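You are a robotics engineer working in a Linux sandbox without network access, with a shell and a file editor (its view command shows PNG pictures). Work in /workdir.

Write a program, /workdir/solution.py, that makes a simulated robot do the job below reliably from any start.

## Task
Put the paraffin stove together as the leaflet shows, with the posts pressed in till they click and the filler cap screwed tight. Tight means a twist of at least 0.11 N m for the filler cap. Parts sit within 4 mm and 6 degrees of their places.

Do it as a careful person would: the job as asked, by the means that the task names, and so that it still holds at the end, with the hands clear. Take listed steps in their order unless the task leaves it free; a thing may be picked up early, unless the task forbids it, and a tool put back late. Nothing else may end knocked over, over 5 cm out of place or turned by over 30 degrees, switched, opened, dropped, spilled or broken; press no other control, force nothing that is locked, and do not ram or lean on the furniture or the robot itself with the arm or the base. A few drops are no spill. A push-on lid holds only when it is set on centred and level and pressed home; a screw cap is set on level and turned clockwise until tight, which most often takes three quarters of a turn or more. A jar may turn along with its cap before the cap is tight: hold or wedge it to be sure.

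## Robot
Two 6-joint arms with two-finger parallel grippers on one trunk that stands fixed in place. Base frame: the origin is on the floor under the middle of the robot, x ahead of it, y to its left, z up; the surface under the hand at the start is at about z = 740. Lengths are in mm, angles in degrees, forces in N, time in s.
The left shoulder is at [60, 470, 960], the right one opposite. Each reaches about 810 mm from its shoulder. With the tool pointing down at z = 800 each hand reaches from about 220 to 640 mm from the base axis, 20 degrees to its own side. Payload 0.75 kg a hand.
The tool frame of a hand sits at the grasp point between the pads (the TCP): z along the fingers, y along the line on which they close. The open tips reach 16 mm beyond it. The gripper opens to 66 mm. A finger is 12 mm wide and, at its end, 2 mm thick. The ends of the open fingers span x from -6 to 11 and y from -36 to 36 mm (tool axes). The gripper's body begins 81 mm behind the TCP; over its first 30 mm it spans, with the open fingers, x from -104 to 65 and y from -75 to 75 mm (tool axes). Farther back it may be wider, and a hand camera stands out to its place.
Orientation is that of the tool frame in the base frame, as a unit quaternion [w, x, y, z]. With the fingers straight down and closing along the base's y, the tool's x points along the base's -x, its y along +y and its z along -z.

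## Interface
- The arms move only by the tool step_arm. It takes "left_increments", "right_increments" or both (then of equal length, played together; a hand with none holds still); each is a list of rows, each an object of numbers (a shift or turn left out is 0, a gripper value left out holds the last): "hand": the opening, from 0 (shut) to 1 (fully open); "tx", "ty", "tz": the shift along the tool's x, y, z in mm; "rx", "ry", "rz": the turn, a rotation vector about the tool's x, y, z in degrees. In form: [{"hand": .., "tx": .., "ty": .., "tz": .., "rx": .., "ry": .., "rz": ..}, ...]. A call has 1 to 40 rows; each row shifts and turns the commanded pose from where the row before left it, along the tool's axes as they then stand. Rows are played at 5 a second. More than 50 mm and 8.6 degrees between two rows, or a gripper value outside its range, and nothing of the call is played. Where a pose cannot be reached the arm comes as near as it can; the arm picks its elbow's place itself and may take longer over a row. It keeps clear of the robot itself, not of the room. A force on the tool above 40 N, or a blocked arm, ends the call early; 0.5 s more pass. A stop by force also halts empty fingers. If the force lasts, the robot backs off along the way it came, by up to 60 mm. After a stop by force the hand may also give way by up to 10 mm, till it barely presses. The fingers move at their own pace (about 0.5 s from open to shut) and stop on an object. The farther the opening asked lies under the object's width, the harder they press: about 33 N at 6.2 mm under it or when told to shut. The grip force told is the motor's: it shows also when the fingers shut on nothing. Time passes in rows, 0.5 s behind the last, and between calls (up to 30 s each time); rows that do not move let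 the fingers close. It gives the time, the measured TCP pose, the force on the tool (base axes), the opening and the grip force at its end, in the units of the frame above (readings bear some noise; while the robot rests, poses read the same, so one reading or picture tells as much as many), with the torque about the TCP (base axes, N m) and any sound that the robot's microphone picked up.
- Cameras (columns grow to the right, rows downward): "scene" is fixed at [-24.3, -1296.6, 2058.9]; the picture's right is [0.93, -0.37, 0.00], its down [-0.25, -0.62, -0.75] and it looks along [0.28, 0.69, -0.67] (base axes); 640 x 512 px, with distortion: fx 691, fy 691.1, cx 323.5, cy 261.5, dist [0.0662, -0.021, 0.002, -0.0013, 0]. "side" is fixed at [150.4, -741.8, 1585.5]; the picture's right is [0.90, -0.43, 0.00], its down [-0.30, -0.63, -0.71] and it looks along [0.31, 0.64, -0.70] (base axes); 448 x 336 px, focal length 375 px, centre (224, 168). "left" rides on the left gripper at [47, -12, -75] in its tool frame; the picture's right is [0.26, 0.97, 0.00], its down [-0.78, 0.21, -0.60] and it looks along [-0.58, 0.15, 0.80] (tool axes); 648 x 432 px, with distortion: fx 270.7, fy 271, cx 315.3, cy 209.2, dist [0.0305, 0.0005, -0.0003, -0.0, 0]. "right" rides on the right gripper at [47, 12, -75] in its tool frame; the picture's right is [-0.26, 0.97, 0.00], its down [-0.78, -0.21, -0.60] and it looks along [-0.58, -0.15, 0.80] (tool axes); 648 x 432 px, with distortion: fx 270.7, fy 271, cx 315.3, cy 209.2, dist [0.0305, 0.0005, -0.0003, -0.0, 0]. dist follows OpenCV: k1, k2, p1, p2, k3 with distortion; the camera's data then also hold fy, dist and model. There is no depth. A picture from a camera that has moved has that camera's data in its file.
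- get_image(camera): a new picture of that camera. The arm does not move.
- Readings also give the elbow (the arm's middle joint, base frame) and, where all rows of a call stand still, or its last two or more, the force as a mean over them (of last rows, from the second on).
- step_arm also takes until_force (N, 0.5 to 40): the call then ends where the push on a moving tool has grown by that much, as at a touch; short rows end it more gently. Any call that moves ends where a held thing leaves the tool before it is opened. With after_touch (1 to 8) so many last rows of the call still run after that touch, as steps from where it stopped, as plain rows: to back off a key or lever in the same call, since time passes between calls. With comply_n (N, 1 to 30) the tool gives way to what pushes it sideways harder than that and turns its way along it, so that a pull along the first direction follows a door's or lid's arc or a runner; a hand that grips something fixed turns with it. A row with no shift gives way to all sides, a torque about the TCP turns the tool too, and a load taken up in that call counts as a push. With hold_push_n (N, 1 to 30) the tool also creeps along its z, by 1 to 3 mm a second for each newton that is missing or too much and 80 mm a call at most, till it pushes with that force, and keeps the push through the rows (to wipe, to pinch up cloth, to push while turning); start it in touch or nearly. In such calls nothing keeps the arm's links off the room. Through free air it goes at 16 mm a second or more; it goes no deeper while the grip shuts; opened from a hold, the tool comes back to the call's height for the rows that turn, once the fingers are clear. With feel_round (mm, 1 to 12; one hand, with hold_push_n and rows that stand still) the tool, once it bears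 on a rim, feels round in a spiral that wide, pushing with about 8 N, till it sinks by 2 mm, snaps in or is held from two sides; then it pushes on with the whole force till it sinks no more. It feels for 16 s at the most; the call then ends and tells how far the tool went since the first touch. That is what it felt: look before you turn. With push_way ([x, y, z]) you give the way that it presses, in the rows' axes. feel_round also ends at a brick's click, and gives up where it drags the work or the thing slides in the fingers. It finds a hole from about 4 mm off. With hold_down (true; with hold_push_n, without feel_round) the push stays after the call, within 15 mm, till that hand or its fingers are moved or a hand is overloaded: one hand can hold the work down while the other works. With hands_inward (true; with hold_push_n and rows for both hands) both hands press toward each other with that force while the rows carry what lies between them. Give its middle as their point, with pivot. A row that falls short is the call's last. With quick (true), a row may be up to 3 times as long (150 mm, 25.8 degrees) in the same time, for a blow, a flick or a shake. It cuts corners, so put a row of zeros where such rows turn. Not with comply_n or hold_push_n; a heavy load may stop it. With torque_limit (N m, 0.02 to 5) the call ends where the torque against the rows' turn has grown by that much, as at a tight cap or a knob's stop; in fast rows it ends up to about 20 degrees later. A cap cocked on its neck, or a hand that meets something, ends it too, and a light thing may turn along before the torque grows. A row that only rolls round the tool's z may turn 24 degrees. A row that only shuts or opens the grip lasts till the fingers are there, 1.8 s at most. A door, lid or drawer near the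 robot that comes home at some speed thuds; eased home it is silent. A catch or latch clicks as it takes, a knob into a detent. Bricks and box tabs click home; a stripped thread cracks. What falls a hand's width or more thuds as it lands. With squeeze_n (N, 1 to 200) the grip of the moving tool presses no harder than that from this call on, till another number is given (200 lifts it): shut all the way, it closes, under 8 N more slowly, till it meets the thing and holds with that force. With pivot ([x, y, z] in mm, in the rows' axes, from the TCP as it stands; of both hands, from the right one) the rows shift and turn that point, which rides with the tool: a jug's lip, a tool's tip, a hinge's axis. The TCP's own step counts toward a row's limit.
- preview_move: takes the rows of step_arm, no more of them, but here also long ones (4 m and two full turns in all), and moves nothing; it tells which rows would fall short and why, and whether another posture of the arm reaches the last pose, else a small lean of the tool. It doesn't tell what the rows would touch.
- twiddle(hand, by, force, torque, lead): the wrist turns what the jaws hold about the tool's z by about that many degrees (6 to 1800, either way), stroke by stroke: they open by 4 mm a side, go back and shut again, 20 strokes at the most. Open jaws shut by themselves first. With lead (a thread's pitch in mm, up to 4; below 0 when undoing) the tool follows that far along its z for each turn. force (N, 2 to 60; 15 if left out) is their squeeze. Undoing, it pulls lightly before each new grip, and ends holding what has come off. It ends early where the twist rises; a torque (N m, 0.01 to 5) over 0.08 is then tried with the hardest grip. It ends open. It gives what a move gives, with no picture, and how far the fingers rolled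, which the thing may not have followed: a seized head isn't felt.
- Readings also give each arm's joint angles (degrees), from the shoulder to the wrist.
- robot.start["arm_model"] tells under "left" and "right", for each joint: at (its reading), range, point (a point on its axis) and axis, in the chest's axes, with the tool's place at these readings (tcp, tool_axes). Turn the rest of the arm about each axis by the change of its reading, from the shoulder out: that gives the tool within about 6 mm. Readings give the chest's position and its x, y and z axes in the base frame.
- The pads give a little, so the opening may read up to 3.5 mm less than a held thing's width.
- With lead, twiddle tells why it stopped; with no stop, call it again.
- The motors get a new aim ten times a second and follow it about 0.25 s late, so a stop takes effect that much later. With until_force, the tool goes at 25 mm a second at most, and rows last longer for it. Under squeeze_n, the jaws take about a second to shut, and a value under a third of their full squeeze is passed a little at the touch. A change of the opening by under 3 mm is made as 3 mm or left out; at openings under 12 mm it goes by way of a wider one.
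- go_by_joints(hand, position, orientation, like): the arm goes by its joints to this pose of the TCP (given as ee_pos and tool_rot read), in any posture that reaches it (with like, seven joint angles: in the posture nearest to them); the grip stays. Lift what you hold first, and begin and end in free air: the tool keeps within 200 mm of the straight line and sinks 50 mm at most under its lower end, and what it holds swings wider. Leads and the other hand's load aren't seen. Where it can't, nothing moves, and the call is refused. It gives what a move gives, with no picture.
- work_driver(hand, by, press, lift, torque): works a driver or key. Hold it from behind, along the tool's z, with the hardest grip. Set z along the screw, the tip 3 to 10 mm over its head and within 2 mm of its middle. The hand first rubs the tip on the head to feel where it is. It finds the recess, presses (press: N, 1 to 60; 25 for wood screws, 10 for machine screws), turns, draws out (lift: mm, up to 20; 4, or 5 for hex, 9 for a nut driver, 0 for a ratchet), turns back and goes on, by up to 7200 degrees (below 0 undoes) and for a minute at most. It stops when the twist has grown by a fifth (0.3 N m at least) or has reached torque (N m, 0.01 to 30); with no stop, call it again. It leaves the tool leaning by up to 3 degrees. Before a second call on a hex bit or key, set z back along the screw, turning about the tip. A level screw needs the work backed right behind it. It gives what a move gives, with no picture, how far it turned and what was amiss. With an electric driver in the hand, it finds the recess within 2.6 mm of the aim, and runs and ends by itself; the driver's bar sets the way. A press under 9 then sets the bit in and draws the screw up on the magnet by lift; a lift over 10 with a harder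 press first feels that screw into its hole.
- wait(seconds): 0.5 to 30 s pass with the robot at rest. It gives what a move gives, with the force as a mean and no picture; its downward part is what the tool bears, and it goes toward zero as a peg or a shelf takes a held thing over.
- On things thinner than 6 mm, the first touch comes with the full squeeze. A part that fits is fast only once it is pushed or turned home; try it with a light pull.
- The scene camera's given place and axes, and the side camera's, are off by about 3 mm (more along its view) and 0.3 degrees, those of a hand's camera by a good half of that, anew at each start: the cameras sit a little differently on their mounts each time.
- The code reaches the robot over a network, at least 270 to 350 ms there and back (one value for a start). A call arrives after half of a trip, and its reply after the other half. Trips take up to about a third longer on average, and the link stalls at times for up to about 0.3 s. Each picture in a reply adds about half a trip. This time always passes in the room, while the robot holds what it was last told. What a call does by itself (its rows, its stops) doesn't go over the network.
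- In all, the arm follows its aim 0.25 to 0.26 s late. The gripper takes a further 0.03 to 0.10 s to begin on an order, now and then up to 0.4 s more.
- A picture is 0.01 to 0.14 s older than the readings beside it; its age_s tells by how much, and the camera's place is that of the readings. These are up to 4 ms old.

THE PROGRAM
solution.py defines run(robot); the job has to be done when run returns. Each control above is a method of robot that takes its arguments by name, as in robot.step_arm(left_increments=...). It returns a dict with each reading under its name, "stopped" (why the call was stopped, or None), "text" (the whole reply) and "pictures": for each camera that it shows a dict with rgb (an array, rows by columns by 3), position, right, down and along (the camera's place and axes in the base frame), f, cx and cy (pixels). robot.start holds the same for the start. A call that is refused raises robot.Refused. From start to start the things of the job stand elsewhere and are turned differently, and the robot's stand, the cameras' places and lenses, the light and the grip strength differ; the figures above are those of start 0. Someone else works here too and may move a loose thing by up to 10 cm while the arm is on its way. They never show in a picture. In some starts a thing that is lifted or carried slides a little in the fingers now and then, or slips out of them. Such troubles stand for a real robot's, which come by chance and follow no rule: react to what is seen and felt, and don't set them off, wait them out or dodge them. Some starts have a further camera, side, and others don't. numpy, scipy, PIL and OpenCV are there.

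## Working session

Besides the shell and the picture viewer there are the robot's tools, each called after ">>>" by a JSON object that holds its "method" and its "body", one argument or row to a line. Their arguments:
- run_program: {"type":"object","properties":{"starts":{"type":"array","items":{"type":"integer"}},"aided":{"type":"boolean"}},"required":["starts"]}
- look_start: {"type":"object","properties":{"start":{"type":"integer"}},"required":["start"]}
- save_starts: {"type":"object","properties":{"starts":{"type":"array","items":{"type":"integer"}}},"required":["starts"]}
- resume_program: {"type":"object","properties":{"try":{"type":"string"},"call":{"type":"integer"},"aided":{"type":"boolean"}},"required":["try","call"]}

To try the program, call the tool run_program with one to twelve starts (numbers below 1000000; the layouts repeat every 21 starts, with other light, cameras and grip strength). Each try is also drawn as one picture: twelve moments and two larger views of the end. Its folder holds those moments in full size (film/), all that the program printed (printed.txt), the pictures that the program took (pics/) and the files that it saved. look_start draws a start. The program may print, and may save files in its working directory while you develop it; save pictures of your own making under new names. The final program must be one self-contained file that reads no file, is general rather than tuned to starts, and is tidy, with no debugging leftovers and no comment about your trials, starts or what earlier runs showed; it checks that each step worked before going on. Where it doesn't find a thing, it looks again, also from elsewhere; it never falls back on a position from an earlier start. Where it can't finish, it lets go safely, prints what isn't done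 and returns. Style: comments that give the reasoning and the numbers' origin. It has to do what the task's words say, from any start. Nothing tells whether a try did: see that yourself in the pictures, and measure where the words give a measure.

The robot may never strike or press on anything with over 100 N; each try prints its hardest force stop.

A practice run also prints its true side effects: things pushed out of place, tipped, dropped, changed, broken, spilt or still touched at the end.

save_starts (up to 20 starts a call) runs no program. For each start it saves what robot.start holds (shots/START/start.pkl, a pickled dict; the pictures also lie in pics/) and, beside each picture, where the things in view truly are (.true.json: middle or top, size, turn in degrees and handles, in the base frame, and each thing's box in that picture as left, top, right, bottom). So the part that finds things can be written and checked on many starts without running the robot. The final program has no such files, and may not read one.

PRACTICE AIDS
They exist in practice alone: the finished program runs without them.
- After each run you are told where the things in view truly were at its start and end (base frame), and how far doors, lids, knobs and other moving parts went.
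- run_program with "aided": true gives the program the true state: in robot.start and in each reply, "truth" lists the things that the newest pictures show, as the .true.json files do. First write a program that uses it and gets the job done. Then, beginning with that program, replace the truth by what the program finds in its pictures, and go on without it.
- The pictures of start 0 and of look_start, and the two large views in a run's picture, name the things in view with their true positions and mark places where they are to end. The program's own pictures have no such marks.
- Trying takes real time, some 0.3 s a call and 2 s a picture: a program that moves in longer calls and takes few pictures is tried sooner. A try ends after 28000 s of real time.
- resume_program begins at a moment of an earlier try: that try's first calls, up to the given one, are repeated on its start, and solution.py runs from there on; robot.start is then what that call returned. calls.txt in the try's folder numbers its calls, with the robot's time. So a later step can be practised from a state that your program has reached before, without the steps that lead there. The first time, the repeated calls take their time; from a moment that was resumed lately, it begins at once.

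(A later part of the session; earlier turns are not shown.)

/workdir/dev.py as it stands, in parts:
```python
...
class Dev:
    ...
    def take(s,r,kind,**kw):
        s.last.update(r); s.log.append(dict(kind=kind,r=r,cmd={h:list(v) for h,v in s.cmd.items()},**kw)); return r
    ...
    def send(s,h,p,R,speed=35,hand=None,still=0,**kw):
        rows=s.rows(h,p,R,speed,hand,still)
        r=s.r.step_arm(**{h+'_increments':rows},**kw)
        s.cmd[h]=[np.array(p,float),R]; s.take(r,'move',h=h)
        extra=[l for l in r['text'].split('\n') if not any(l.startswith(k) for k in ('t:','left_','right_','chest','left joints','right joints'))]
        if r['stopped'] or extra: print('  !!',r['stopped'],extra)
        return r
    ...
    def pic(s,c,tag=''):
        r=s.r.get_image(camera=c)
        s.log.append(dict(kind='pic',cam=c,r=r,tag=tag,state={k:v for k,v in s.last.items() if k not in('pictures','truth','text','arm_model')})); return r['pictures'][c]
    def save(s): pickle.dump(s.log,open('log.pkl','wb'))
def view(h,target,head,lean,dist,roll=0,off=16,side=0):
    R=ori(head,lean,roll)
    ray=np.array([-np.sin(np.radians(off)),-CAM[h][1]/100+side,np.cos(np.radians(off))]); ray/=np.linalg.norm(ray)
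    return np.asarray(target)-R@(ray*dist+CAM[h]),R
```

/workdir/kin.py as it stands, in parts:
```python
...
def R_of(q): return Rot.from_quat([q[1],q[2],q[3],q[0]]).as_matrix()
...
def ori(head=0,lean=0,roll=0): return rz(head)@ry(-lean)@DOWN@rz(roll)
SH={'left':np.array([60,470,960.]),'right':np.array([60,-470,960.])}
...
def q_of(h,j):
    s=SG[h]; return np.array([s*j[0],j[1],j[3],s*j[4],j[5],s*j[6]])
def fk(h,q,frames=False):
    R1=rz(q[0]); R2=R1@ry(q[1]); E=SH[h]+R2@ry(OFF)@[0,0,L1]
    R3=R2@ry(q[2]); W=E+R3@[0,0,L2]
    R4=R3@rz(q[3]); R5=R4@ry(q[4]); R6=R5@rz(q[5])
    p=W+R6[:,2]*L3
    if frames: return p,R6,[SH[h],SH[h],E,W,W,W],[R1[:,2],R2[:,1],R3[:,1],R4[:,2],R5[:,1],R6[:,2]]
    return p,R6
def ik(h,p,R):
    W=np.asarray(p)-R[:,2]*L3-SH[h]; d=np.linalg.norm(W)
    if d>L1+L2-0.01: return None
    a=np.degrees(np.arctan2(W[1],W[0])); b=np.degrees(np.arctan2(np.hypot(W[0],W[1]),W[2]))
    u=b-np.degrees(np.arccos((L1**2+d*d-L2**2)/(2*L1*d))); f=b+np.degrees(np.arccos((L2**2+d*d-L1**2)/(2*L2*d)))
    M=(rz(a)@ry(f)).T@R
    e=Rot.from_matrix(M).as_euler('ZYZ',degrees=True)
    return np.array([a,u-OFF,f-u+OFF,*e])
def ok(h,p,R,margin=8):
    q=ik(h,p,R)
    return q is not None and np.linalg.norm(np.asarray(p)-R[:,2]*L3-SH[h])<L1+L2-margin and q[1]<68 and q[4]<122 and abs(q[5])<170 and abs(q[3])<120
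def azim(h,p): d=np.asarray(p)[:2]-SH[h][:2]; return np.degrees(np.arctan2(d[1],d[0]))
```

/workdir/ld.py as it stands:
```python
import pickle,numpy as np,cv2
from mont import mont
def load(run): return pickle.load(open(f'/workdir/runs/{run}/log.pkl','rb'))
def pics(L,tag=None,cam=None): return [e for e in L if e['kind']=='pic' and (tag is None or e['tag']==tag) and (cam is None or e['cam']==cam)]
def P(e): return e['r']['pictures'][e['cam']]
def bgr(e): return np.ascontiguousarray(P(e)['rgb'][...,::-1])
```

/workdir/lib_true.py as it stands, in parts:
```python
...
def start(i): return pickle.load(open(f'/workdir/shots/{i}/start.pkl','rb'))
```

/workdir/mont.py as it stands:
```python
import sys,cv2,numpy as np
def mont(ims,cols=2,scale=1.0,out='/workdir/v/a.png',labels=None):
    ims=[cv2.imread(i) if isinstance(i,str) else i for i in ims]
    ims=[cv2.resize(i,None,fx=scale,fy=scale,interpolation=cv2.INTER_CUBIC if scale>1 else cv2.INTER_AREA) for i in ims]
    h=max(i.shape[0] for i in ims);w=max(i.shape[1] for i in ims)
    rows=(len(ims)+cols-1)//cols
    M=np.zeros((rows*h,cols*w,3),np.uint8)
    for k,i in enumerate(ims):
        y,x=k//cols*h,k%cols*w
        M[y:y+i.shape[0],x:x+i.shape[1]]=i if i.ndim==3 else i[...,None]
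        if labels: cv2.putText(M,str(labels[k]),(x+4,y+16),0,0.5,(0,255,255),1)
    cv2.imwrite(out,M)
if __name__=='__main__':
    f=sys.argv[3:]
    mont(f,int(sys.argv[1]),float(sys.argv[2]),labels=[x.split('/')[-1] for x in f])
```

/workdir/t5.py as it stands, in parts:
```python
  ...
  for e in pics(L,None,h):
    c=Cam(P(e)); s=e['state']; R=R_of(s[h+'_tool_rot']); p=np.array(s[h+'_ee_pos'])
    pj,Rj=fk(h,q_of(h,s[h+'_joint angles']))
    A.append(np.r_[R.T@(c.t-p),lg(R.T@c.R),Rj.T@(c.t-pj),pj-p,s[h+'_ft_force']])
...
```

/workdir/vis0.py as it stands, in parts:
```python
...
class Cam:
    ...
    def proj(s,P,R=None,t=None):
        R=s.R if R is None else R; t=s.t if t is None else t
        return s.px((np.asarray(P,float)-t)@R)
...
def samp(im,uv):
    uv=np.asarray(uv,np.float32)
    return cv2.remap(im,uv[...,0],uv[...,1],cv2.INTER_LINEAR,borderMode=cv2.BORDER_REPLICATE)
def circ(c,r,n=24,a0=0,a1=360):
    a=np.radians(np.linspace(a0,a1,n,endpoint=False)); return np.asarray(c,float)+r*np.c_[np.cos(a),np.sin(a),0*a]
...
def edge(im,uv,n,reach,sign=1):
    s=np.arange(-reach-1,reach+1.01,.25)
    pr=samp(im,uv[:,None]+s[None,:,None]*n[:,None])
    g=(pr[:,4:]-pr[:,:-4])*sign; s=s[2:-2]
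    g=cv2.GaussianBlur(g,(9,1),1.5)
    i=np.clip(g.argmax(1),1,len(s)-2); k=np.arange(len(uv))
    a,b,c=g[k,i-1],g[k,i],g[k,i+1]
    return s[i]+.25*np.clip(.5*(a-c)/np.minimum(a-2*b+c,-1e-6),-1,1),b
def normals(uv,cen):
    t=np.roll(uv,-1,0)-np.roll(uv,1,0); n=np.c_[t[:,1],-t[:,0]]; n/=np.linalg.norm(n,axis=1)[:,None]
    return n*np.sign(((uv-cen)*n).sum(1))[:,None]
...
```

```bash
cd /workdir; df -h . | tail -1; cat > solution.py <<'E'
import sys; sys.path.insert(0,'/workdir')
from dev import *
def run(robot):
    d=Dev(robot); T={t['name']:np.array(t['centre']) for t in robot.start['truth']}
    T['wicks']=np.mean([t['centre'] for t in robot.start['truth'] if t['name']=='wick'],0)
    try: go(d,T)
    finally: d.save()
def go(d,T):
    rng=np.random.default_rng(int(T['stove tank'][0]))
    tank=T['stove tank']*[1,1,0]+[0,0,830]
    def look(h,target,dh,lean,dist,roll=0,tag='',off=16,zmin=900,rep=False):
        p,R=view(h,target,azim(h,target)+dh,lean,dist,roll,off)
        if not ok(h,p,R,12) or p[2]<zmin or ik(h,p,R)[4]<15 or abs(ik(h,p,R)[3])>70: return False
        d.send(h,p,R,still=3); d.pic(h,tag); d.take(d.r.wait(seconds=.5),'wait',h=h)
        if rep:
            q=ik(h,p,R)
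            for sg in (1,-1):
                q2=q+sg*np.array([2,-4,3,5,-5,6])
                d.send(h,*fk(h,q2)); d.send(h,p,R,still=3); d.pic(h,tag); d.take(d.r.wait(seconds=.5),'wait',h=h)
        return True
    d.send('right',[330,-380,1000],ori(20,0)); d.send('left',[330,380,1000],ori(-20,0))
    for h in ('left','right'):
        for o in (1,.5,.15,0,1): d.send(h,*d.cmd[h],hand=o,still=4); d.pic(h,'finger')
        n=0
        while n<20:
            n+=look(h,tank+rng.uniform(-25,25,3)*[1,1,0],rng.uniform(-35,35),rng.uniform(0,50),rng.uniform(170,330),rng.uniform(-50,50),'tank',off=rng.uniform(14,24),rep=n%7==3)
        d.send(h,[330,380*np.sign(SH[h][1]),1000],ori(0,0))
        d.pic('scene','scene'); d.pic('side','scene')
        for n in (['drip plate','wicks','post'] if h=='left' else ['heat jacket','wide sleeve','narrow sleeve','flame spreader','pot support']):
            for dh,lean,dist in ((0,0,250),(20,25,230),(-20,35,260)):
                look(h,T[n]+([0,-30,20] if n=='post' else 0),dh,lean,dist+(40 if n in('wicks','post') else 0),0,n,zmin=915 if n in('wicks','post') else 865)
            d.send(h,d.cmd[h][0]+[0,0,30],d.cmd[h][1])
        d.send(h,[330,380*np.sign(SH[h][1]),1000],ori(0,0))
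E
```

```text
/dev/vda        252G  1.7G   80G   3% /
```

>>> {"method": "run_program", "body": {
  "starts": [0,3,7],
  "aided": true
}}

```text
start 0: the program ran to its end; ended at 420 s after 275 calls; force stops 0; side effects: none; picture: runs/009_start0/film.png
truly, at the start (base frame, mm): stove tank middle [494.0, 38.0, 790.0], turned -94.0 degrees; wick middle [569.0, 321.0, 803.0], turned -96.0 degrees; wick middle [565.0, 287.0, 803.0], turned -96.0 degrees; wick middle [562.0, 253.0, 803.0], turned -96.0 degrees; wick middle [559.0, 219.0, 803.0], turned -96.0 degrees; wick middle [604.0, 317.0, 803.0], turned -96.0 degrees; wick middle [601.0, 283.0, 803.0], turned -96.0 degrees; wick middle [598.0, 249.0, 803.0], turned -96.0 degrees; wick middle [594.0, 216.0, 803.0], turned -96.0 degrees; narrow sleeve middle [385.0, -161.0, 780.0], turned -94.0 degrees; wide sleeve middle [548.0, -320.0, 780.0], turned -76.0 degrees; heat jacket middle [544.0, -176.0, 780.0], turned -90.0 degrees; flame spreader middle [292.0, -81.0, 752.0], turned -85.0 degrees; drip plate middle [366.0, 308.0, 748.0], turned -89.0 degrees; pot support middle [359.0, -334.0, 756.0], turned -92.0 degrees; post middle [622.0, 465.0, 814.0], turned -95.0 degrees
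truly, at the end (base frame, mm): stove tank middle [494.0, 38.0, 790.0], turned -94.0 degrees; wick middle [569.0, 321.0, 803.0], turned -96.0 degrees; wick middle [565.0, 287.0, 803.0], turned -96.0 degrees; wick middle [562.0, 253.0, 803.0], turned -96.0 degrees; wick middle [559.0, 219.0, 803.0], turned -96.0 degrees; wick middle [604.0, 317.0, 803.0], turned -96.0 degrees; wick middle [601.0, 283.0, 803.0], turned -96.0 degrees; wick middle [598.0, 249.0, 803.0], turned -96.0 degrees; wick middle [594.0, 216.0, 803.0], turned -96.0 degrees; narrow sleeve middle [385.0, -161.0, 780.0], turned -94.0 degrees; wide sleeve middle [548.0, -320.0, 780.0], turned -76.0 degrees; heat jacket middle [544.0, -176.0, 780.0], turned -90.0 degrees; flame spreader middle [292.0, -81.0, 752.0], turned -85.0 degrees; drip plate middle [366.0, 308.0, 748.0], turned -89.0 degrees; pot support middle [359.0, -334.0, 756.0], turned -92.0 degrees; post middle [622.0, 465.0, 814.0], turned -95.0 degrees

start 3: the program ran to its end; ended at 410 s after 272 calls; force stops 0; side effects: none; picture: runs/009_start3/film.png
truly, at the start (base frame, mm): stove tank middle [519.0, 25.0, 790.0], turned -88.0 degrees; wick middle [591.0, 290.0, 803.0], turned -76.0 degrees; wick middle [599.0, 257.0, 803.0], turned -76.0 degrees; wick middle [607.0, 224.0, 803.0], turned -76.0 degrees; wick middle [615.0, 191.0, 803.0], turned -76.0 degrees; wick middle [626.0, 299.0, 803.0], turned -76.0 degrees; wick middle [634.0, 266.0, 803.0], turned -76.0 degrees; wick middle [642.0, 233.0, 803.0], turned -76.0 degrees; wick middle [650.0, 200.0, 803.0], turned -76.0 degrees; narrow sleeve middle [317.0, -59.0, 780.0], turned -91.0 degrees; wide sleeve middle [565.0, -340.0, 780.0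], turned -92.0 degrees; heat jacket middle [564.0, -189.0, 780.0], turned -95.0 degrees; flame spreader middle [352.0, -155.0, 752.0], turned -84.0 degrees; drip plate middle [407.0, 339.0, 748.0], turned -90.0 degrees; pot support middle [356.0, -313.0, 756.0], turned -84.0 degrees; post middle [630.0, 449.0, 814.0], turned -121.0 degrees
truly, at the end (base frame, mm): stove tank middle [519.0, 25.0, 790.0], turned -88.0 degrees; wick middle [591.0, 290.0, 803.0], turned -76.0 degrees; wick middle [599.0, 257.0, 803.0], turned -76.0 degrees; wick middle [607.0, 224.0, 803.0], turned -76.0 degrees; wick middle [615.0, 191.0, 803.0], turned -76.0 degrees; wick middle [626.0, 299.0, 803.0], turned -76.0 degrees; wick middle [634.0, 266.0, 803.0], turned -76.0 degrees; wick middle [642.0, 233.0, 803.0], turned -76.0 degrees; wick middle [650.0, 200.0, 803.0], turned -76.0 degrees; narrow sleeve middle [317.0, -59.0, 780.0], turned -91.0 degrees; wide sleeve middle [565.0, -340.0, 780.0], turned -92.0 degrees; heat jacket middle [564.0, -189.0, 780.0], turned -95.0 degrees; flame spreader middle [352.0, -155.0, 752.0], turned -84.0 degrees; drip plate middle [407.0, 339.0, 748.0], turned -90.0 degrees; pot support middle [356.0, -313.0, 756.0], turned -84.0 degrees; post middle [630.0, 449.0, 814.0], turned -121.0 degrees

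start 7: the program ran to its end; ended at 402 s after 272 calls; force stops 0; side effects: none; picture: runs/009_start7/film.png
truly, at the start (base frame, mm): stove tank middle [513.0, 39.0, 790.0], turned -86.0 degrees; wick middle [585.0, 315.0, 803.0], turned -85.0 degrees; wick middle [588.0, 281.0, 803.0], turned -85.0 degrees; wick middle [591.0, 247.0, 803.0], turned -85.0 degrees; wick middle [594.0, 213.0, 803.0], turned -85.0 degrees; wick middle [620.0, 318.0, 803.0], turned -85.0 degrees; wick middle [624.0, 284.0, 803.0], turned -85.0 degrees; wick middle [627.0, 251.0, 803.0], turned -85.0 degrees; wick middle [630.0, 217.0, 803.0], turned -85.0 degrees; narrow sleeve middle [402.0, -189.0, 780.0], turned -70.0 degrees; wide sleeve middle [584.0, -339.0, 780.0], turned -97.0 degrees; heat jacket middle [568.0, -192.0, 780.0], turned -90.0 degrees; flame spreader middle [293.0, -142.0, 752.0], turned -116.0 degrees; drip plate middle [392.0, 369.0, 748.0], turned -98.0 degrees; pot support middle [362.0, -362.0, 756.0], turned -85.0 degrees; post middle [629.0, 455.0, 814.0], turned -105.0 degrees
truly, at the end (base frame, mm): stove tank middle [513.0, 39.0, 790.0], turned -86.0 degrees; wick middle [585.0, 315.0, 803.0], turned -85.0 degrees; wick middle [588.0, 281.0, 803.0], turned -85.0 degrees; wick middle [591.0, 247.0, 803.0], turned -85.0 degrees; wick middle [594.0, 213.0, 803.0], turned -85.0 degrees; wick middle [620.0, 318.0, 803.0], turned -85.0 degrees; wick middle [624.0, 284.0, 803.0], turned -85.0 degrees; wick middle [627.0, 251.0, 803.0], turned -85.0 degrees; wick middle [630.0, 217.0, 803.0], turned -85.0 degrees; narrow sleeve middle [402.0, -189.0, 780.0], turned -70.0 degrees; wide sleeve middle [584.0, -339.0,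 780.0], turned -97.0 degrees; heat jacket middle [568.0, -192.0, 780.0], turned -90.0 degrees; flame spreader middle [293.0, -142.0, 752.0], turned -116.0 degrees; drip plate middle [392.0, 369.0, 748.0], turned -98.0 degrees; pot support middle [362.0, -362.0, 756.0], turned -85.0 degrees; post middle [629.0, 455.0, 814.0], turned -105.0 degrees
```

```bash
cd /workdir; cat > t6.py <<'E'
from ld import *; from vis0 import *
from scipy.optimize import minimize
def pnp(c,M,R,t,wide):
    Q=np.array([circ(m,5.7,12) for m in M]); ch=np.minimum(c.im[...,0],1.3*c.im[...,1])-1.0*c.im[...,2]
    ch=ch-cv2.GaussianBlur(ch,(0,0),5)
    if wide:
        ch2=cv2.GaussianBlur(ch,(0,0),1.2); best=[]
        for a in range(-9,10,3):
          for sc in (.94,1,1.06):
            u=c.proj(Q.reshape(-1,3),R,t); m=u.mean(0); u=(u-m)@rz(a)[:2,:2].T*sc+m
            sh=np.stack(np.meshgrid(np.arange(-44,45,1.5),np.arange(-44,45,1.5)),-1).reshape(-1,2)
            s=np.minimum(samp(ch2,u[None]+sh[:,None]),30).mean(1); best.append((s.max(),u+sh[s.argmax()]))
        u=max(best,key=lambda b:b[0])[1]
        r=least_squares(lambda x:np.r_[(c.proj(Q.reshape(-1,3),rv(x[:3])@R,t+x[3:])-u).ravel(),x*[1,1,1,.5,.5,.5]],np.zeros(6)); R,t=rv(r.x[:3])@R,t+r.x[3:]
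    for reach in (2.5,2,1.5,1.5):
        Ps=[];us=[];ns=[]
        for m in M:
            Q=circ(m,6.5,20); u=c.proj(Q,R,t); n=normals(u,u.mean(0)); d,w=edge(c.im[...,0],u,n,reach,-1); k=(w>10)&(u[:,1]>3)
            Ps.append(np.c_[Q-m,np.tile(m,(20,1))][k]); us.append((u+d[:,None]*n)[k]); ns.append(n[k])
        Ps,us,ns=map(np.vstack,(Ps,us,ns))
        r=least_squares(lambda x:np.r_[((c.proj(Ps[:,:3]*x[6]+Ps[:,3:],rv(x[:3])@R,t+x[3:6])-us)*ns).sum(1),x[:6]*.01],np.r_[np.zeros(6),1],loss='cauchy',f_scale=.2)
        R,t=rv(r.x[:3])@R,t+r.x[3:6]
    return R,t,np.median(abs(r.fun)),len(Ps),r.x[6]*6.5
out={}
for run in ('009_start0','009_start3','009_start7'):
    L=load(run); T=[t for t in L[0]['r']['truth'] if t['name']=='stove tank'][0]
    C=np.r_[T['centre'][:2],841.]; M=circ(C,38,8,T['yaw']+22.5,T['yaw']+382.5); D=[]
    for k,e in enumerate(L):
        if e['kind']!='pic' or e['tag']!='tank': continue
        c=Cam(P(e)); h=e['cam']; R,t,res,n,r=pnp(c,M,c.R,c.t,True)
        a,b=L[k-1]['r'],L[k+1]['r']
        prev=[x for x in L[:k] if x['kind']=='move' and x['h']==h][-2]['r']
        D.append(dict(h=h,R=R,t=t,res=res,n=n,r=r,Rn=c.R,tn=c.t,q=q_of(h,b[h+'_joint angles']),p=(np.array(a[h+'_ee_pos'])+b[h+'_ee_pos'])/2,Rt=R_of(b[h+'_tool_rot']),C=C,k=k,dq=q_of(h,b[h+'_joint angles'])-q_of(h,prev[h+'_joint angles'])))
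    out[run]=D
    for h in SH:
        A=np.array([np.r_[d['Rt'].T@(d['tn']-d['p']),lg(d['Rt'].T@d['Rn'])] for d in D if d['h']==h]); print(run,h,A.mean(0),A.std(0))
    print([(round(d['res'],2),d['n']) for d in D if d['res']>.15 or d['n']<130],np.median([d['r'] for d in D]))
pickle.dump(out,open('v/pnp2.pkl','wb'))
E
python3 t6.py
```

```text
009_start0 left [ 46.94 -12.68 -75.27 -31.19 -23.97  72.43] [0.34 0.27 0.12 0.06 0.07 0.04]
009_start0 right [ 47.53  13.26 -74.49 -25.7  -33.41 100.72] [0.39 0.29 0.27 0.06 0.06 0.05]
[] 6.587483440888356
009_start3 left [ 47.01 -12.31 -75.27 -31.1  -23.92  72.49] [0.19 0.23 0.16 0.1  0.04 0.04]
009_start3 right [ 47.91  12.63 -74.96 -25.72 -33.37 100.87] [0.18 0.36 0.25 0.08 0.06 0.04]
[(np.float64(0.21), 160), (np.float64(0.15), 160), (np.float64(0.16), 156), (np.float64(0.17), 157)] 6.556099363686523
009_start7 left [ 47.   -12.69 -75.27 -31.14 -23.9   72.43] [0.22 0.18 0.18 0.07 0.05 0.05]
009_start7 right [ 47.37  12.95 -74.76 -25.74 -33.37 100.8 ] [0.3  0.28 0.22 0.08 0.07 0.05]
[(np.float64(0.19), 152), (np.float64(0.15), 160), (np.float64(0.16), 156), (np.float64(0.17), 160), (np.float64(0.16), 160), (np.float64(0.16), 160), (np.float64(0.16), 160)] 6.584084317642386
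```

```bash
cd /workdir; cat > t7.py <<'E'
import pickle; from vis0 import *
out=pickle.load(open('v/pnp2.pkl','rb'))
def mount(h):
    t=np.array([47.3,12.7*SG[h],-75]); a=np.array([0,0,-10])-t; a/=np.linalg.norm(a); r=np.cross([0,0,-1],a); r/=np.linalg.norm(r); r*=np.sign(r[1])
    return np.c_[r,np.cross(a,r),a],t
print(lg(mount('left')[0]),lg(mount('right')[0]))
def tau(h,q):
    p,R,O,A=fk(h,q,True)
    ms=[(1,.8,(O[1]+O[2])/2),(2,.8,(O[2]+O[3])/2),(5,.9,O[3]+R[:,2]*80-R[:,0]*10)]
    return np.array([sum(A[j]@np.cross(c-O[j],[0,0,-9.81e-3*m]) for l,m,c in ms if l>=j) for j in range(6)])
for run,DD in out.items():
  for h in SH:
    D=[d for d in DD if d['h']==h]; Rm,tm=mount(h)
    for d in D:
        R=d['Rn']@Rm.T; d['qc']=ik(h,d['tn']-R@tm,R); d['qe']=ik(h,d['p'],d['Rt']); d['tau']=tau(h,d['qc'])
    for src,use in (('qe',0),('qc',0),('qc',1),('qc',2),('qc',3)):
        def f(x,pr=1):
            o=[]
            for d in D:
                q=d[src]+x[:6]+(use in(1,3))*x[17:23]*d['tau']+(use>=2)*x[23:29]*np.sign(d['dq'])
                p1,R1=fk(h,q); Rc=R1@rv(x[6:9])@Rm; tc=p1+R1@(tm+x[9:12])
                a=d['R'].T@(d['C']-d['t'])*(1+x[16]/100); o.append(np.r_[tc+Rc@a-d['C']-x[12:15],(lg(Rc@d['R'].T)-[0,0,x[15]])*2])
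            o=np.array(o)
            return np.r_[o.ravel()/.2,x[:6]/3,x[6:9]/.2,x[9:12]/1.5,x[12:16]/.4,x[16]/2,x[17:23]/1,x[23:29]/.3] if pr else o
        r=least_squares(f,np.zeros(29),loss='soft_l1'); x=r.x
        print(run[4:],h,src,use,'rms',f(x,0).std(0),*(['\n   off',x[:6],'m',x[6:12],'tank',x[12:17],'\n   sag',x[17:23],'back',x[23:29]] if use==3 else []))
print(D[0]['tau'])
E
python3 t7.py
```

```text
[-31.49 -24.15  72.19] [-25.89 -33.76 100.9 ]
start0 left qe 0 rms [0.21 0.29 0.28 0.31 0.26 0.14]
start0 left qc 0 rms [0.17 0.18 0.27 0.28 0.23 0.09]
start0 left qc 1 rms [0.18 0.16 0.26 0.25 0.22 0.09]
start0 left qc 2 rms [0.17 0.18 0.26 0.27 0.22 0.09]
start0 left qc 3 rms [0.16 0.15 0.26 0.25 0.22 0.09] 
   off [-1.96  0.03  0.62  4.55 -1.88  2.42] m [-0.36  0.05 -0.01 -0.51  1.61  3.7 ] tank [ 1.98 -0.62  0.06 -1.   -0.05] 
   sag [ 0.    0.01 -0.15  0.39  0.06 -0.14] back [ 0.    0.01  0.01  0.    0.02 -0.01]
start0 right qe 0 rms [0.2  0.26 0.16 0.27 0.21 0.14]
start0 right qc 0 rms [0.15 0.15 0.17 0.26 0.2  0.09]
start0 right qc 1 rms [0.15 0.15 0.17 0.26 0.2  0.09]
start0 right qc 2 rms [0.15 0.14 0.16 0.26 0.2  0.09]
start0 right qc 3 rms [0.15 0.13 0.17 0.26 0.19 0.09] 
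   off [ 1.23  0.17 -0.5  -2.13 -1.36  0.16] m [-0.04 -0.07  0.01  0.5  -0.26  1.33] tank [ 0.76  2.96 -0.54  0.14 -0.18] 
   sag [ 0.   -0.    0.04  0.02 -0.06  0.05] back [-0.   -0.   -0.   -0.   -0.01 -0.02]
start3 left qe 0 rms [0.2  0.21 0.21 0.2  0.14 0.1 ]
start3 left qc 0 rms [0.12 0.16 0.22 0.21 0.15 0.09]
start3 left qc 1 rms [0.12 0.16 0.19 0.22 0.16 0.09]
start3 left qc 2 rms [0.12 0.16 0.19 0.22 0.16 0.09]
start3 left qc 3 rms [0.12 0.15 0.17 0.22 0.16 0.09] 
   off [ 0.46 -0.3  -0.11 -1.64 -0.59 -3.61] m [-0.04  0.03 -0.   -0.9  -0.32  0.35] tank [ 2.48 -1.13  0.42 -0.05 -0.24] 
   sag [ 0.    0.02 -0.03  0.18  0.09 -0.78] back [ 0.    0.   -0.01  0.01 -0.    0.01]
start3 right qe 0 rms [0.21 0.27 0.31 0.27 0.21 0.16]
start3 right qc 0 rms [0.2  0.25 0.27 0.25 0.23 0.13]
start3 right qc 1 rms [0.19 0.25 0.21 0.23 0.19 0.14]
start3 right qc 2 rms [0.19 0.24 0.26 0.25 0.23 0.13]
start3 right qc 3 rms [0.19 0.25 0.21 0.23 0.19 0.14] 
   off [-0.16  0.71 -0.08 -0.39  1.2   2.2 ] m [-0.07  0.06  0.02 -2.1  -1.86  2.2 ] tank [-1.22 -1.69 -1.48 -0.17 -0.35] 
   sag [ 0.   -0.04 -0.07 -0.13  0.17 -0.09] back [-0.   -0.   -0.   -0.01 -0.   -0.01]
start7 left qe 0 rms [0.35 0.37 0.3  0.23 0.3  0.19]
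start7 left qc 0 rms [0.34 0.32 0.36 0.26 0.28 0.15]
start7 left qc 1 rms [0.35 0.24 0.35 0.25 0.29 0.15]
start7 left qc 2 rms [0.35 0.32 0.36 0.25 0.28 0.15]
start7 left qc 3 rms [0.36 0.23 0.35 0.25 0.29 0.14] 
   off [ 0.28 -0.03  0.36 -0.91 -1.2  -0.72] m [-0.2  -0.06 -0.01  0.5   0.6  -0.13] tank [ 4.26 -0.78 -0.3  -0.17 -0.09] 
   sag [-0.    0.01 -0.1  -0.13 -0.27  0.17] back [ 0.   -0.   -0.01  0.   -0.01 -0.  ]
start7 right qe 0 rms [0.19 0.25 0.31 0.26 0.21 0.13]
start7 right qc 0 rms [0.14 0.21 0.18 0.24 0.19 0.1 ]
start7 right qc 1 rms [0.14 0.18 0.18 0.24 0.2  0.1 ]
start7 right qc 2 rms [0.13 0.21 0.17 0.24 0.19 0.1 ]
start7 right qc 3 rms [0.12 0.17 0.17 0.24 0.2  0.11] 
   off [-0.57 -0.12  0.58  1.75 -0.65  1.66] m [-0.04 -0.12 -0.   -2.06  0.17  1.63] tank [ 0.76  1.59 -0.27  0.09 -0.14] 
   sag [-0.    0.   -0.12 -0.2  -0.14  0.11] back [-0.  0. -0. -0.  0. -0.]
[ 0.    7.31  4.12  0.04  0.33 -0.02]
```

```bash
cd /workdir; cat > t8.py <<'E'
from ld import *; from vis0 import *
out=pickle.load(open('v/pnp2.pkl','rb'))
def mount(h):
    t=np.array([47.3,12.7*SG[h],-75]); a=np.array([0,0,-10])-t; a/=np.linalg.norm(a); r=np.cross([0,0,-1],a); r/=np.linalg.norm(r); r*=np.sign(r[1])
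    return np.c_[r,np.cross(a,r),a],t
V=[]
for run,DD in out.items():
  L=load(run)
  for h in SH:
    D=[d for d in DD if d['h']==h]; Rm,tm=mount(h)
    def cam(Rn,tn,x):
        R=Rn@Rm.T; p1,R1=fk(h,ik(h,tn-R@tm,R)+x[:6]); return R1@rv(x[6:9])@Rm,p1+R1@(tm+x[9:12])+x[12:15]
    def f(x):
        o=[]
        for d in D:
            Rc,tc=cam(d['Rn'],d['tn'],x); a=d['R'].T@(d['C']-d['t']); o.append(np.r_[tc+Rc@a-d['C'],(lg(Rc@d['R'].T)-[0,0,x[15]])*2])
        return np.r_[np.ravel(o)/.2,x[:6]/3,x[6:9]/.2,x[9:12]/1.5,x[12:15]/1.5,x[15]/.4]
    x=least_squares(f,np.zeros(16),loss='soft_l1').x; print(run,h,x)
    for k,e in enumerate(L):
        if e['kind']=='pic' and e['cam']==h:
            c=Cam(P(e)); c.im=None; c.R,c.t=cam(c.R,c.t,x); c.tag=e['tag']; c.run=run; c.h=h; c.truth=L[0]['r']['truth']; c.op=L[k-1]['r'][h+'_opening']; c.x=x
            for d in D:
                if d['k']==k: c.R,c.t=d['R'],d['t']
            V.append(c)
pickle.dump(V,open('v/views.pkl','wb'))
E
python3 t8.py; cat > t9.py <<'E'
from ld import *; from vis0 import *
V=pickle.load(open('v/views.pkl','rb'))
def tr(c,n): return [t for t in c.truth if t['name']==n][0]
def heat(views,cen,rr,zz,res=.25,nA=24,S=2,sel=None):
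    r=np.arange(*rr,res); z=np.arange(*zz,res); H=np.zeros((len(z),len(r))); W=H+1e-6
    for c in views:
        im=c.rgb.astype(np.float32); gx=cv2.Scharr(im,-1,1,0)/32; gy=cv2.Scharr(im,-1,0,1)/32
        for C in cen(c):
          for a in np.radians(np.arange(nA)*360/nA+7):
            e=np.array([np.cos(a),np.sin(a),0]); t=np.array([-e[1],e[0],0])
            Q=np.r_[C[:2],740]+r[None,:,None]*e+z[:,None,None]*[0,0,1]
            u=c.proj(Q); d=c.proj(Q+t)-u; d/=np.linalg.norm(d,axis=-1,keepdims=True)
            g=np.linalg.norm(samp(gx,u)*d[...,1:]-samp(gy,u)*d[...,:1],axis=-1)
            k=(u[...,1]>2)&(u[...,1]<200)&(u[...,0]>2)&(u[...,0]<645)
            H+=np.sqrt(np.minimum(g,60))*k; W+=k
    H/=W; H=(H-H.min())/(H.max()-H.min())
    im=cv2.applyColorMap(cv2.resize((H[::-1]*255).astype(np.uint8),None,fx=S,fy=S),cv2.COLORMAP_JET)
    st=5 if S/res>=8 else 10
    for x in range(int(rr[0]),int(rr[1]),st): u=int((x-rr[0])/res*S); im[:,u]//=2; cv2.putText(im,str(x),(u+1,im.shape[0]-3),0,.4,(255,255,255))
    for y in range(int(zz[0]),int(zz[1]),st): v=im.shape[0]-1-int((y-zz[0])/res*S); im[v]//=2; cv2.putText(im,str(y),(1,v-2),0,.4,(255,255,255))
    return im
def at(c,r,a):
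    T=tr(c,'stove tank'); return np.array(T['centre'])+rz(T['yaw']+90+a)@[r,0,0]
if __name__=='__main__':
    T=[c for c in V if c.tag=='tank']
    cv2.imwrite('v/a.png',heat(T[::3],lambda c:[at(c,0,0)],(0,130),(-5,110),.5,16,6))
E
time python3 t9.py
```

```text
009_start0 left [-1.87  0.37 -0.26  4.53 -1.85  2.36 -0.39  0.11 -0.   -0.62  1.49  2.62 -3.06  0.68 -0.48 -0.85]
009_start0 right [ 1.13  0.21 -0.38 -2.13 -1.4   0.15 -0.05 -0.08  0.01  0.63 -0.31  1.23 -1.96 -2.41  1.18  0.05]
009_start3 left [ 0.43  0.06 -0.46 -1.64 -0.54 -3.63 -0.05  0.07 -0.   -0.87 -0.43 -0.45 -2.92  1.99 -0.53 -0.06]
009_start3 right [-0.13 -0.07  0.19 -0.36  1.17  2.14 -0.08  0.03  0.02 -1.32 -1.85  1.54  3.31  3.    0.92 -0.07]
009_start7 left [ 0.29  0.16 -0.08 -0.95 -1.32 -0.65 -0.22 -0.09 -0.01  0.39  0.6   0.41 -4.77  1.44  1.65 -0.21]
009_start7 right [-0.61 -0.05  0.15  1.76 -0.74  1.65 -0.05 -0.17 -0.   -1.89  0.21  2.36 -1.41 -1.58  1.7   0.05]
real	0m8.216s
user	0m8.225s
sys	0m0.182s
```

View /workdir/v/a.png

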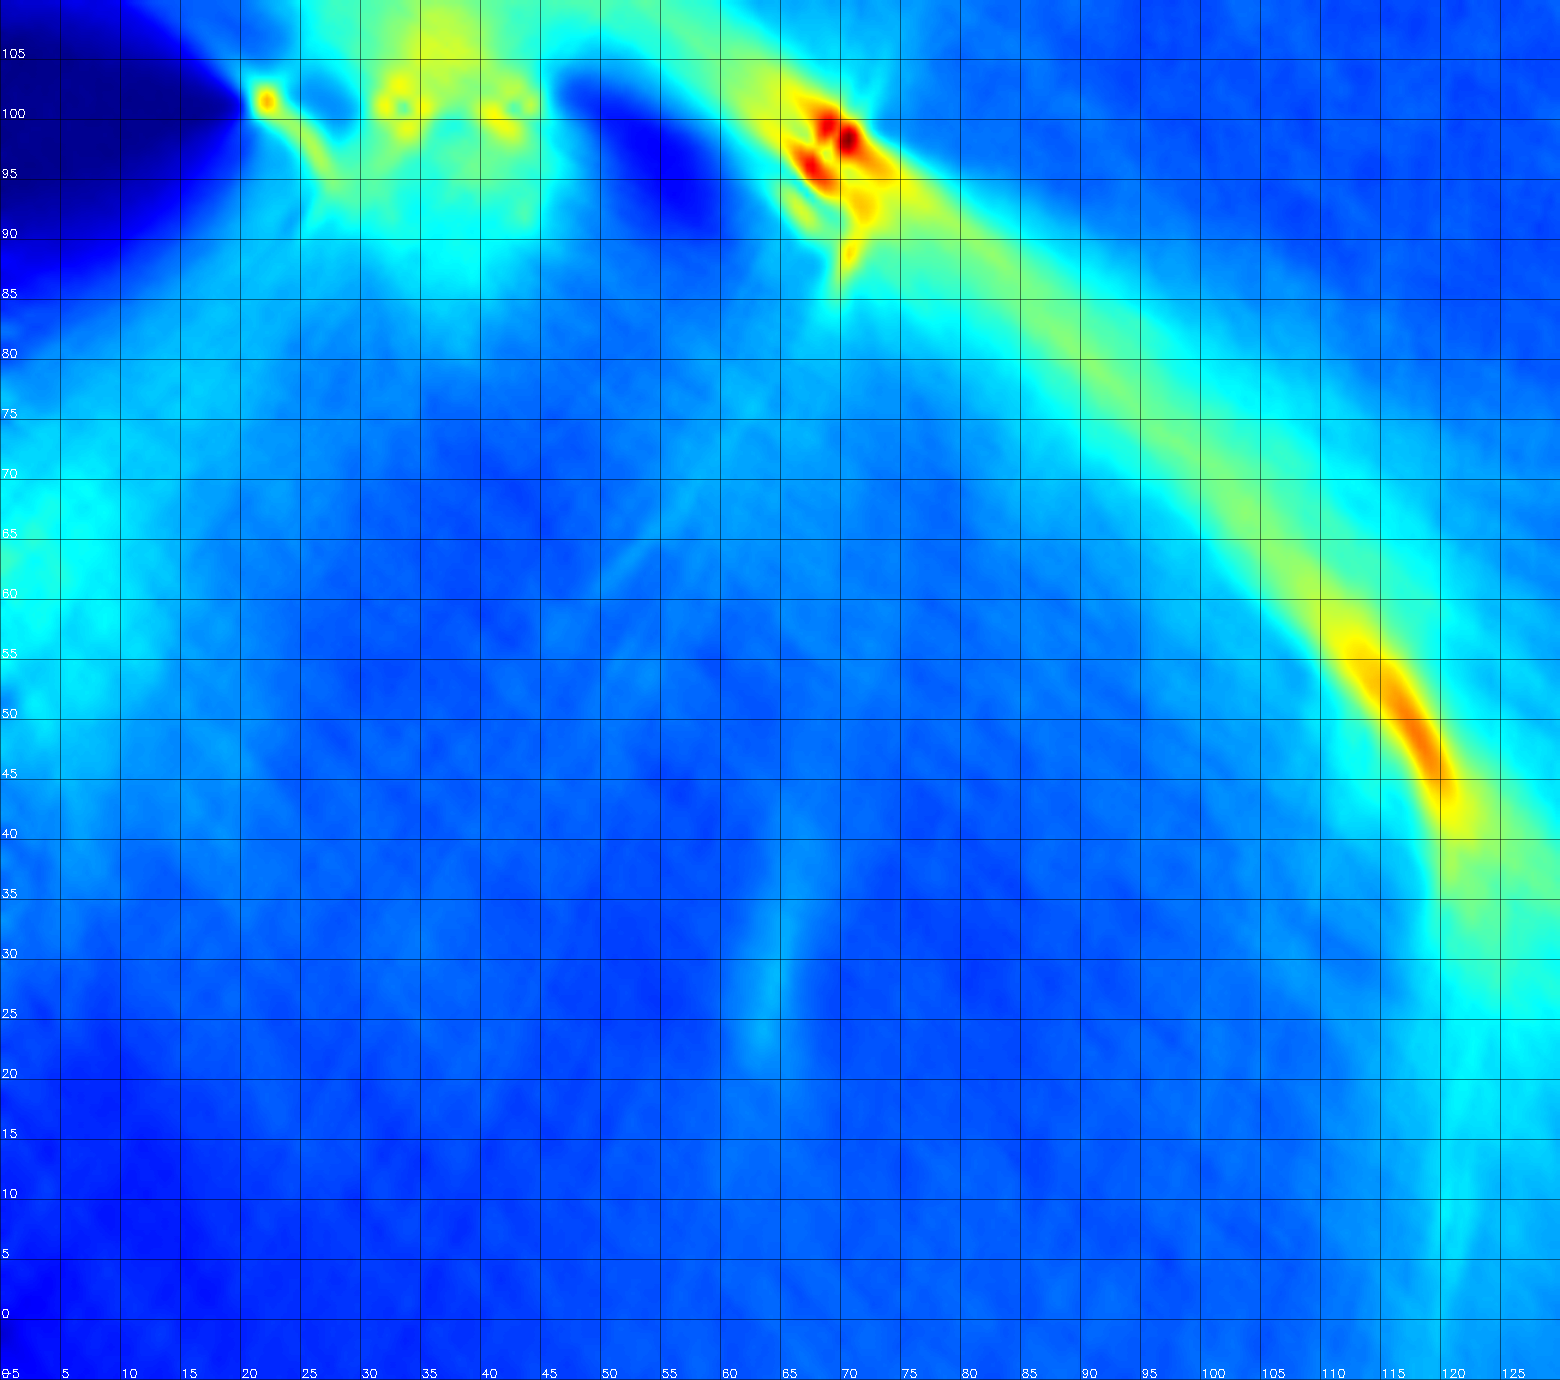

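```bash
cd /workdir; cat > t10.py <<'E'
from t9 import *
T=[c for c in V if c.tag=='tank']
def rect(views,frame,z,half,res):
    g=np.arange(-half,half,res); X,Y=np.meshgrid(g,g); A=[]
    for c in views:
        C,R=frame(c); u=c.proj(np.stack([X,-Y,X*0+z],-1)@R.T+C); k=(u[...,1]>0)&(u[...,1]<200)&(u[...,0]>0)&(u[...,0]<647)
        A.append(np.where(k[...,None],samp(c.rgb,u).astype(np.float32),np.nan))
    return np.nan_to_num(np.nanmedian(A,0)).astype(np.uint8)[...,::-1].copy()
def tf(c,r=0,a=0): t=tr(c,'stove tank'); R=rz(t['yaw']+90+a); return np.r_[t['centre'][:2],740]+R@[r,0,0],R
if __name__=='__main__':
  ims=[];lab=[]
  for r,a in ((88,180),(100,120),(100,-120)):
    for z in (64,67,70,73,76,79):
        im=rect([c for c in T if a==180 or (c.h=='left')==(a>0)],lambda c:tf(c,r,a),z,25,1/6); im[150]=255; im[:,150]=255; ims.append(im); lab.append(f'{r} {a} {z}')
  mont(ims,6,1,labels=lab)
E
python3 t10.py 2>/dev/null
```

```text
(no output)
```

View /workdir/v/a.png

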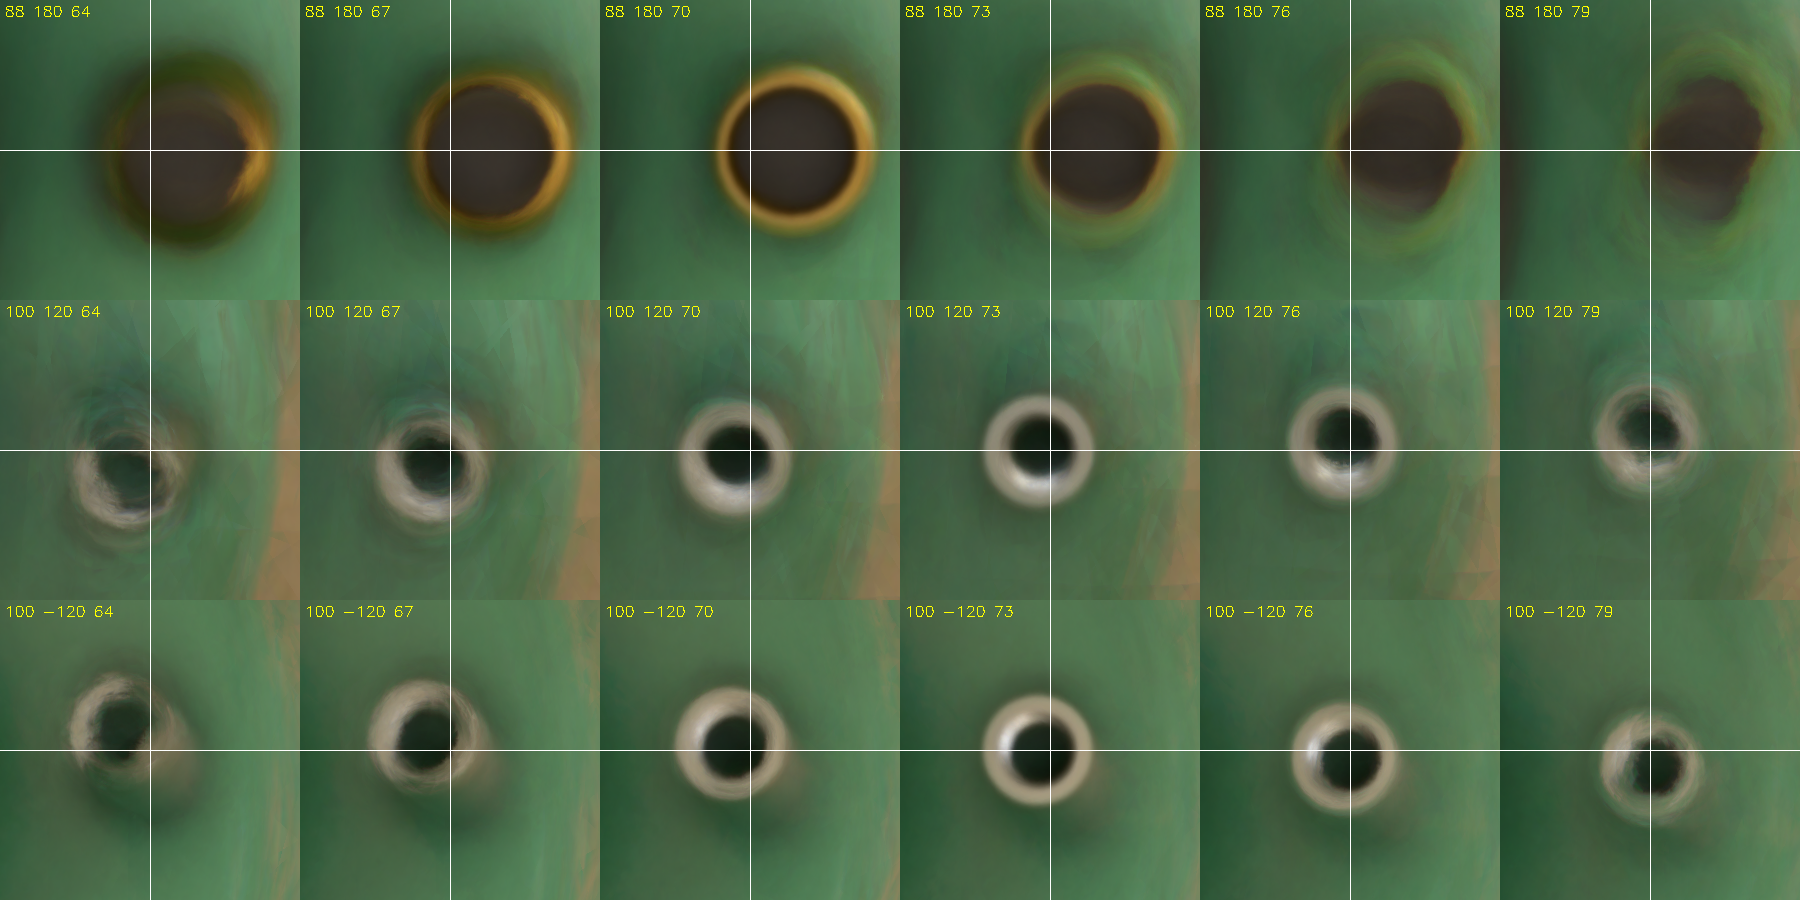

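```bash
cd /workdir; cat > t11.py <<'E'
from t10 import *
ims=[]
def refine(c,C,circles):
    # slide the view so that known circles sit on edges
    im=cv2.GaussianBlur(c.rgb.astype(np.float32),(0,0),.8); gx=cv2.Scharr(im,-1,1,0)/32; gy=cv2.Scharr(im,-1,0,1)/32
    Q=[circ([C[0],C[1],740+z],r,48) for r,z in circles]
    N=np.vstack([normals(c.proj(q),c.proj(q).mean(0)) for q in Q]); Q=np.vstack(Q)
    g=np.arange(-3,3.1,.25); sh=np.stack(np.meshgrid(g,g,[0]),-1).reshape(-1,3)
    u=c.proj(Q[None]+sh[:,None]); s=np.sqrt(np.linalg.norm(samp(gx,u)*N[:,:1]+samp(gy,u)*N[:,1:],axis=-1)).mean(1)
    return np.array(C)+sh[s.argmax()]
for n,rr,zz,cs in (('drip plate',(65,125),(-5,25),[(117,17)]),('pot support',(65,125),(-5,25),[(92,8)]),('flame spreader',(0,60),(-5,30),[(30.5,9)]),('narrow sleeve',(10,70),(60,90),[(29,80)])):
    W=[c for c in V if c.tag==n]
    for c in W: c.C=refine(c,tr(c,n)['centre'],cs)
    print(n,np.array([c.C-tr(c,n)['centre'] for c in W])[:,:2].ravel())
    ims.append(heat(W,lambda c:[c.C],rr,zz,.25,32,3))
mont(ims,2)
def of(n):
    def f(c): return np.r_[c.C[:2],740],rz(tr(c,n)['yaw']+90)
    return f
ims=[rect([c for c in V if c.tag=='pot support'],of('pot support'),z,100,1/3) for z in (8,20,32)]+[rect([c for c in V if c.tag=='drip plate'],of('drip plate'),3,120,.4)]
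mont(ims,2,out='v/b.png')
E
python3 t11.py 2>/dev/null
```

```text
drip plate [-1.25  1.5   0.    1.25  1.25  0.75  0.    0.5   0.5   0.   -0.25  2.75 -2.25  0.75 -0.5   0.25 -1.25  3.  ]
pot support [ 2.5  -0.5   2.   -1.5   1.25 -0.25 -2.    1.25 -3.    0.   -3.    1.25  0.   -0.25 -1.25 -1.25 -2.    0.5 ]
flame spreader [ 1.5  -1.75  1.75 -1.5   2.75 -1.5  -0.5   0.75 -0.25  1.5   0.5   1.    1.5   0.75  1.25  1.25  2.    1.  ]
narrow sleeve [ 0.   -1.    2.    0.75  2.5  -1.25  0.    1.25  0.    0.5   2.25  2.25  0.75 -2.5   0.    0.    2.5  -0.75]
```

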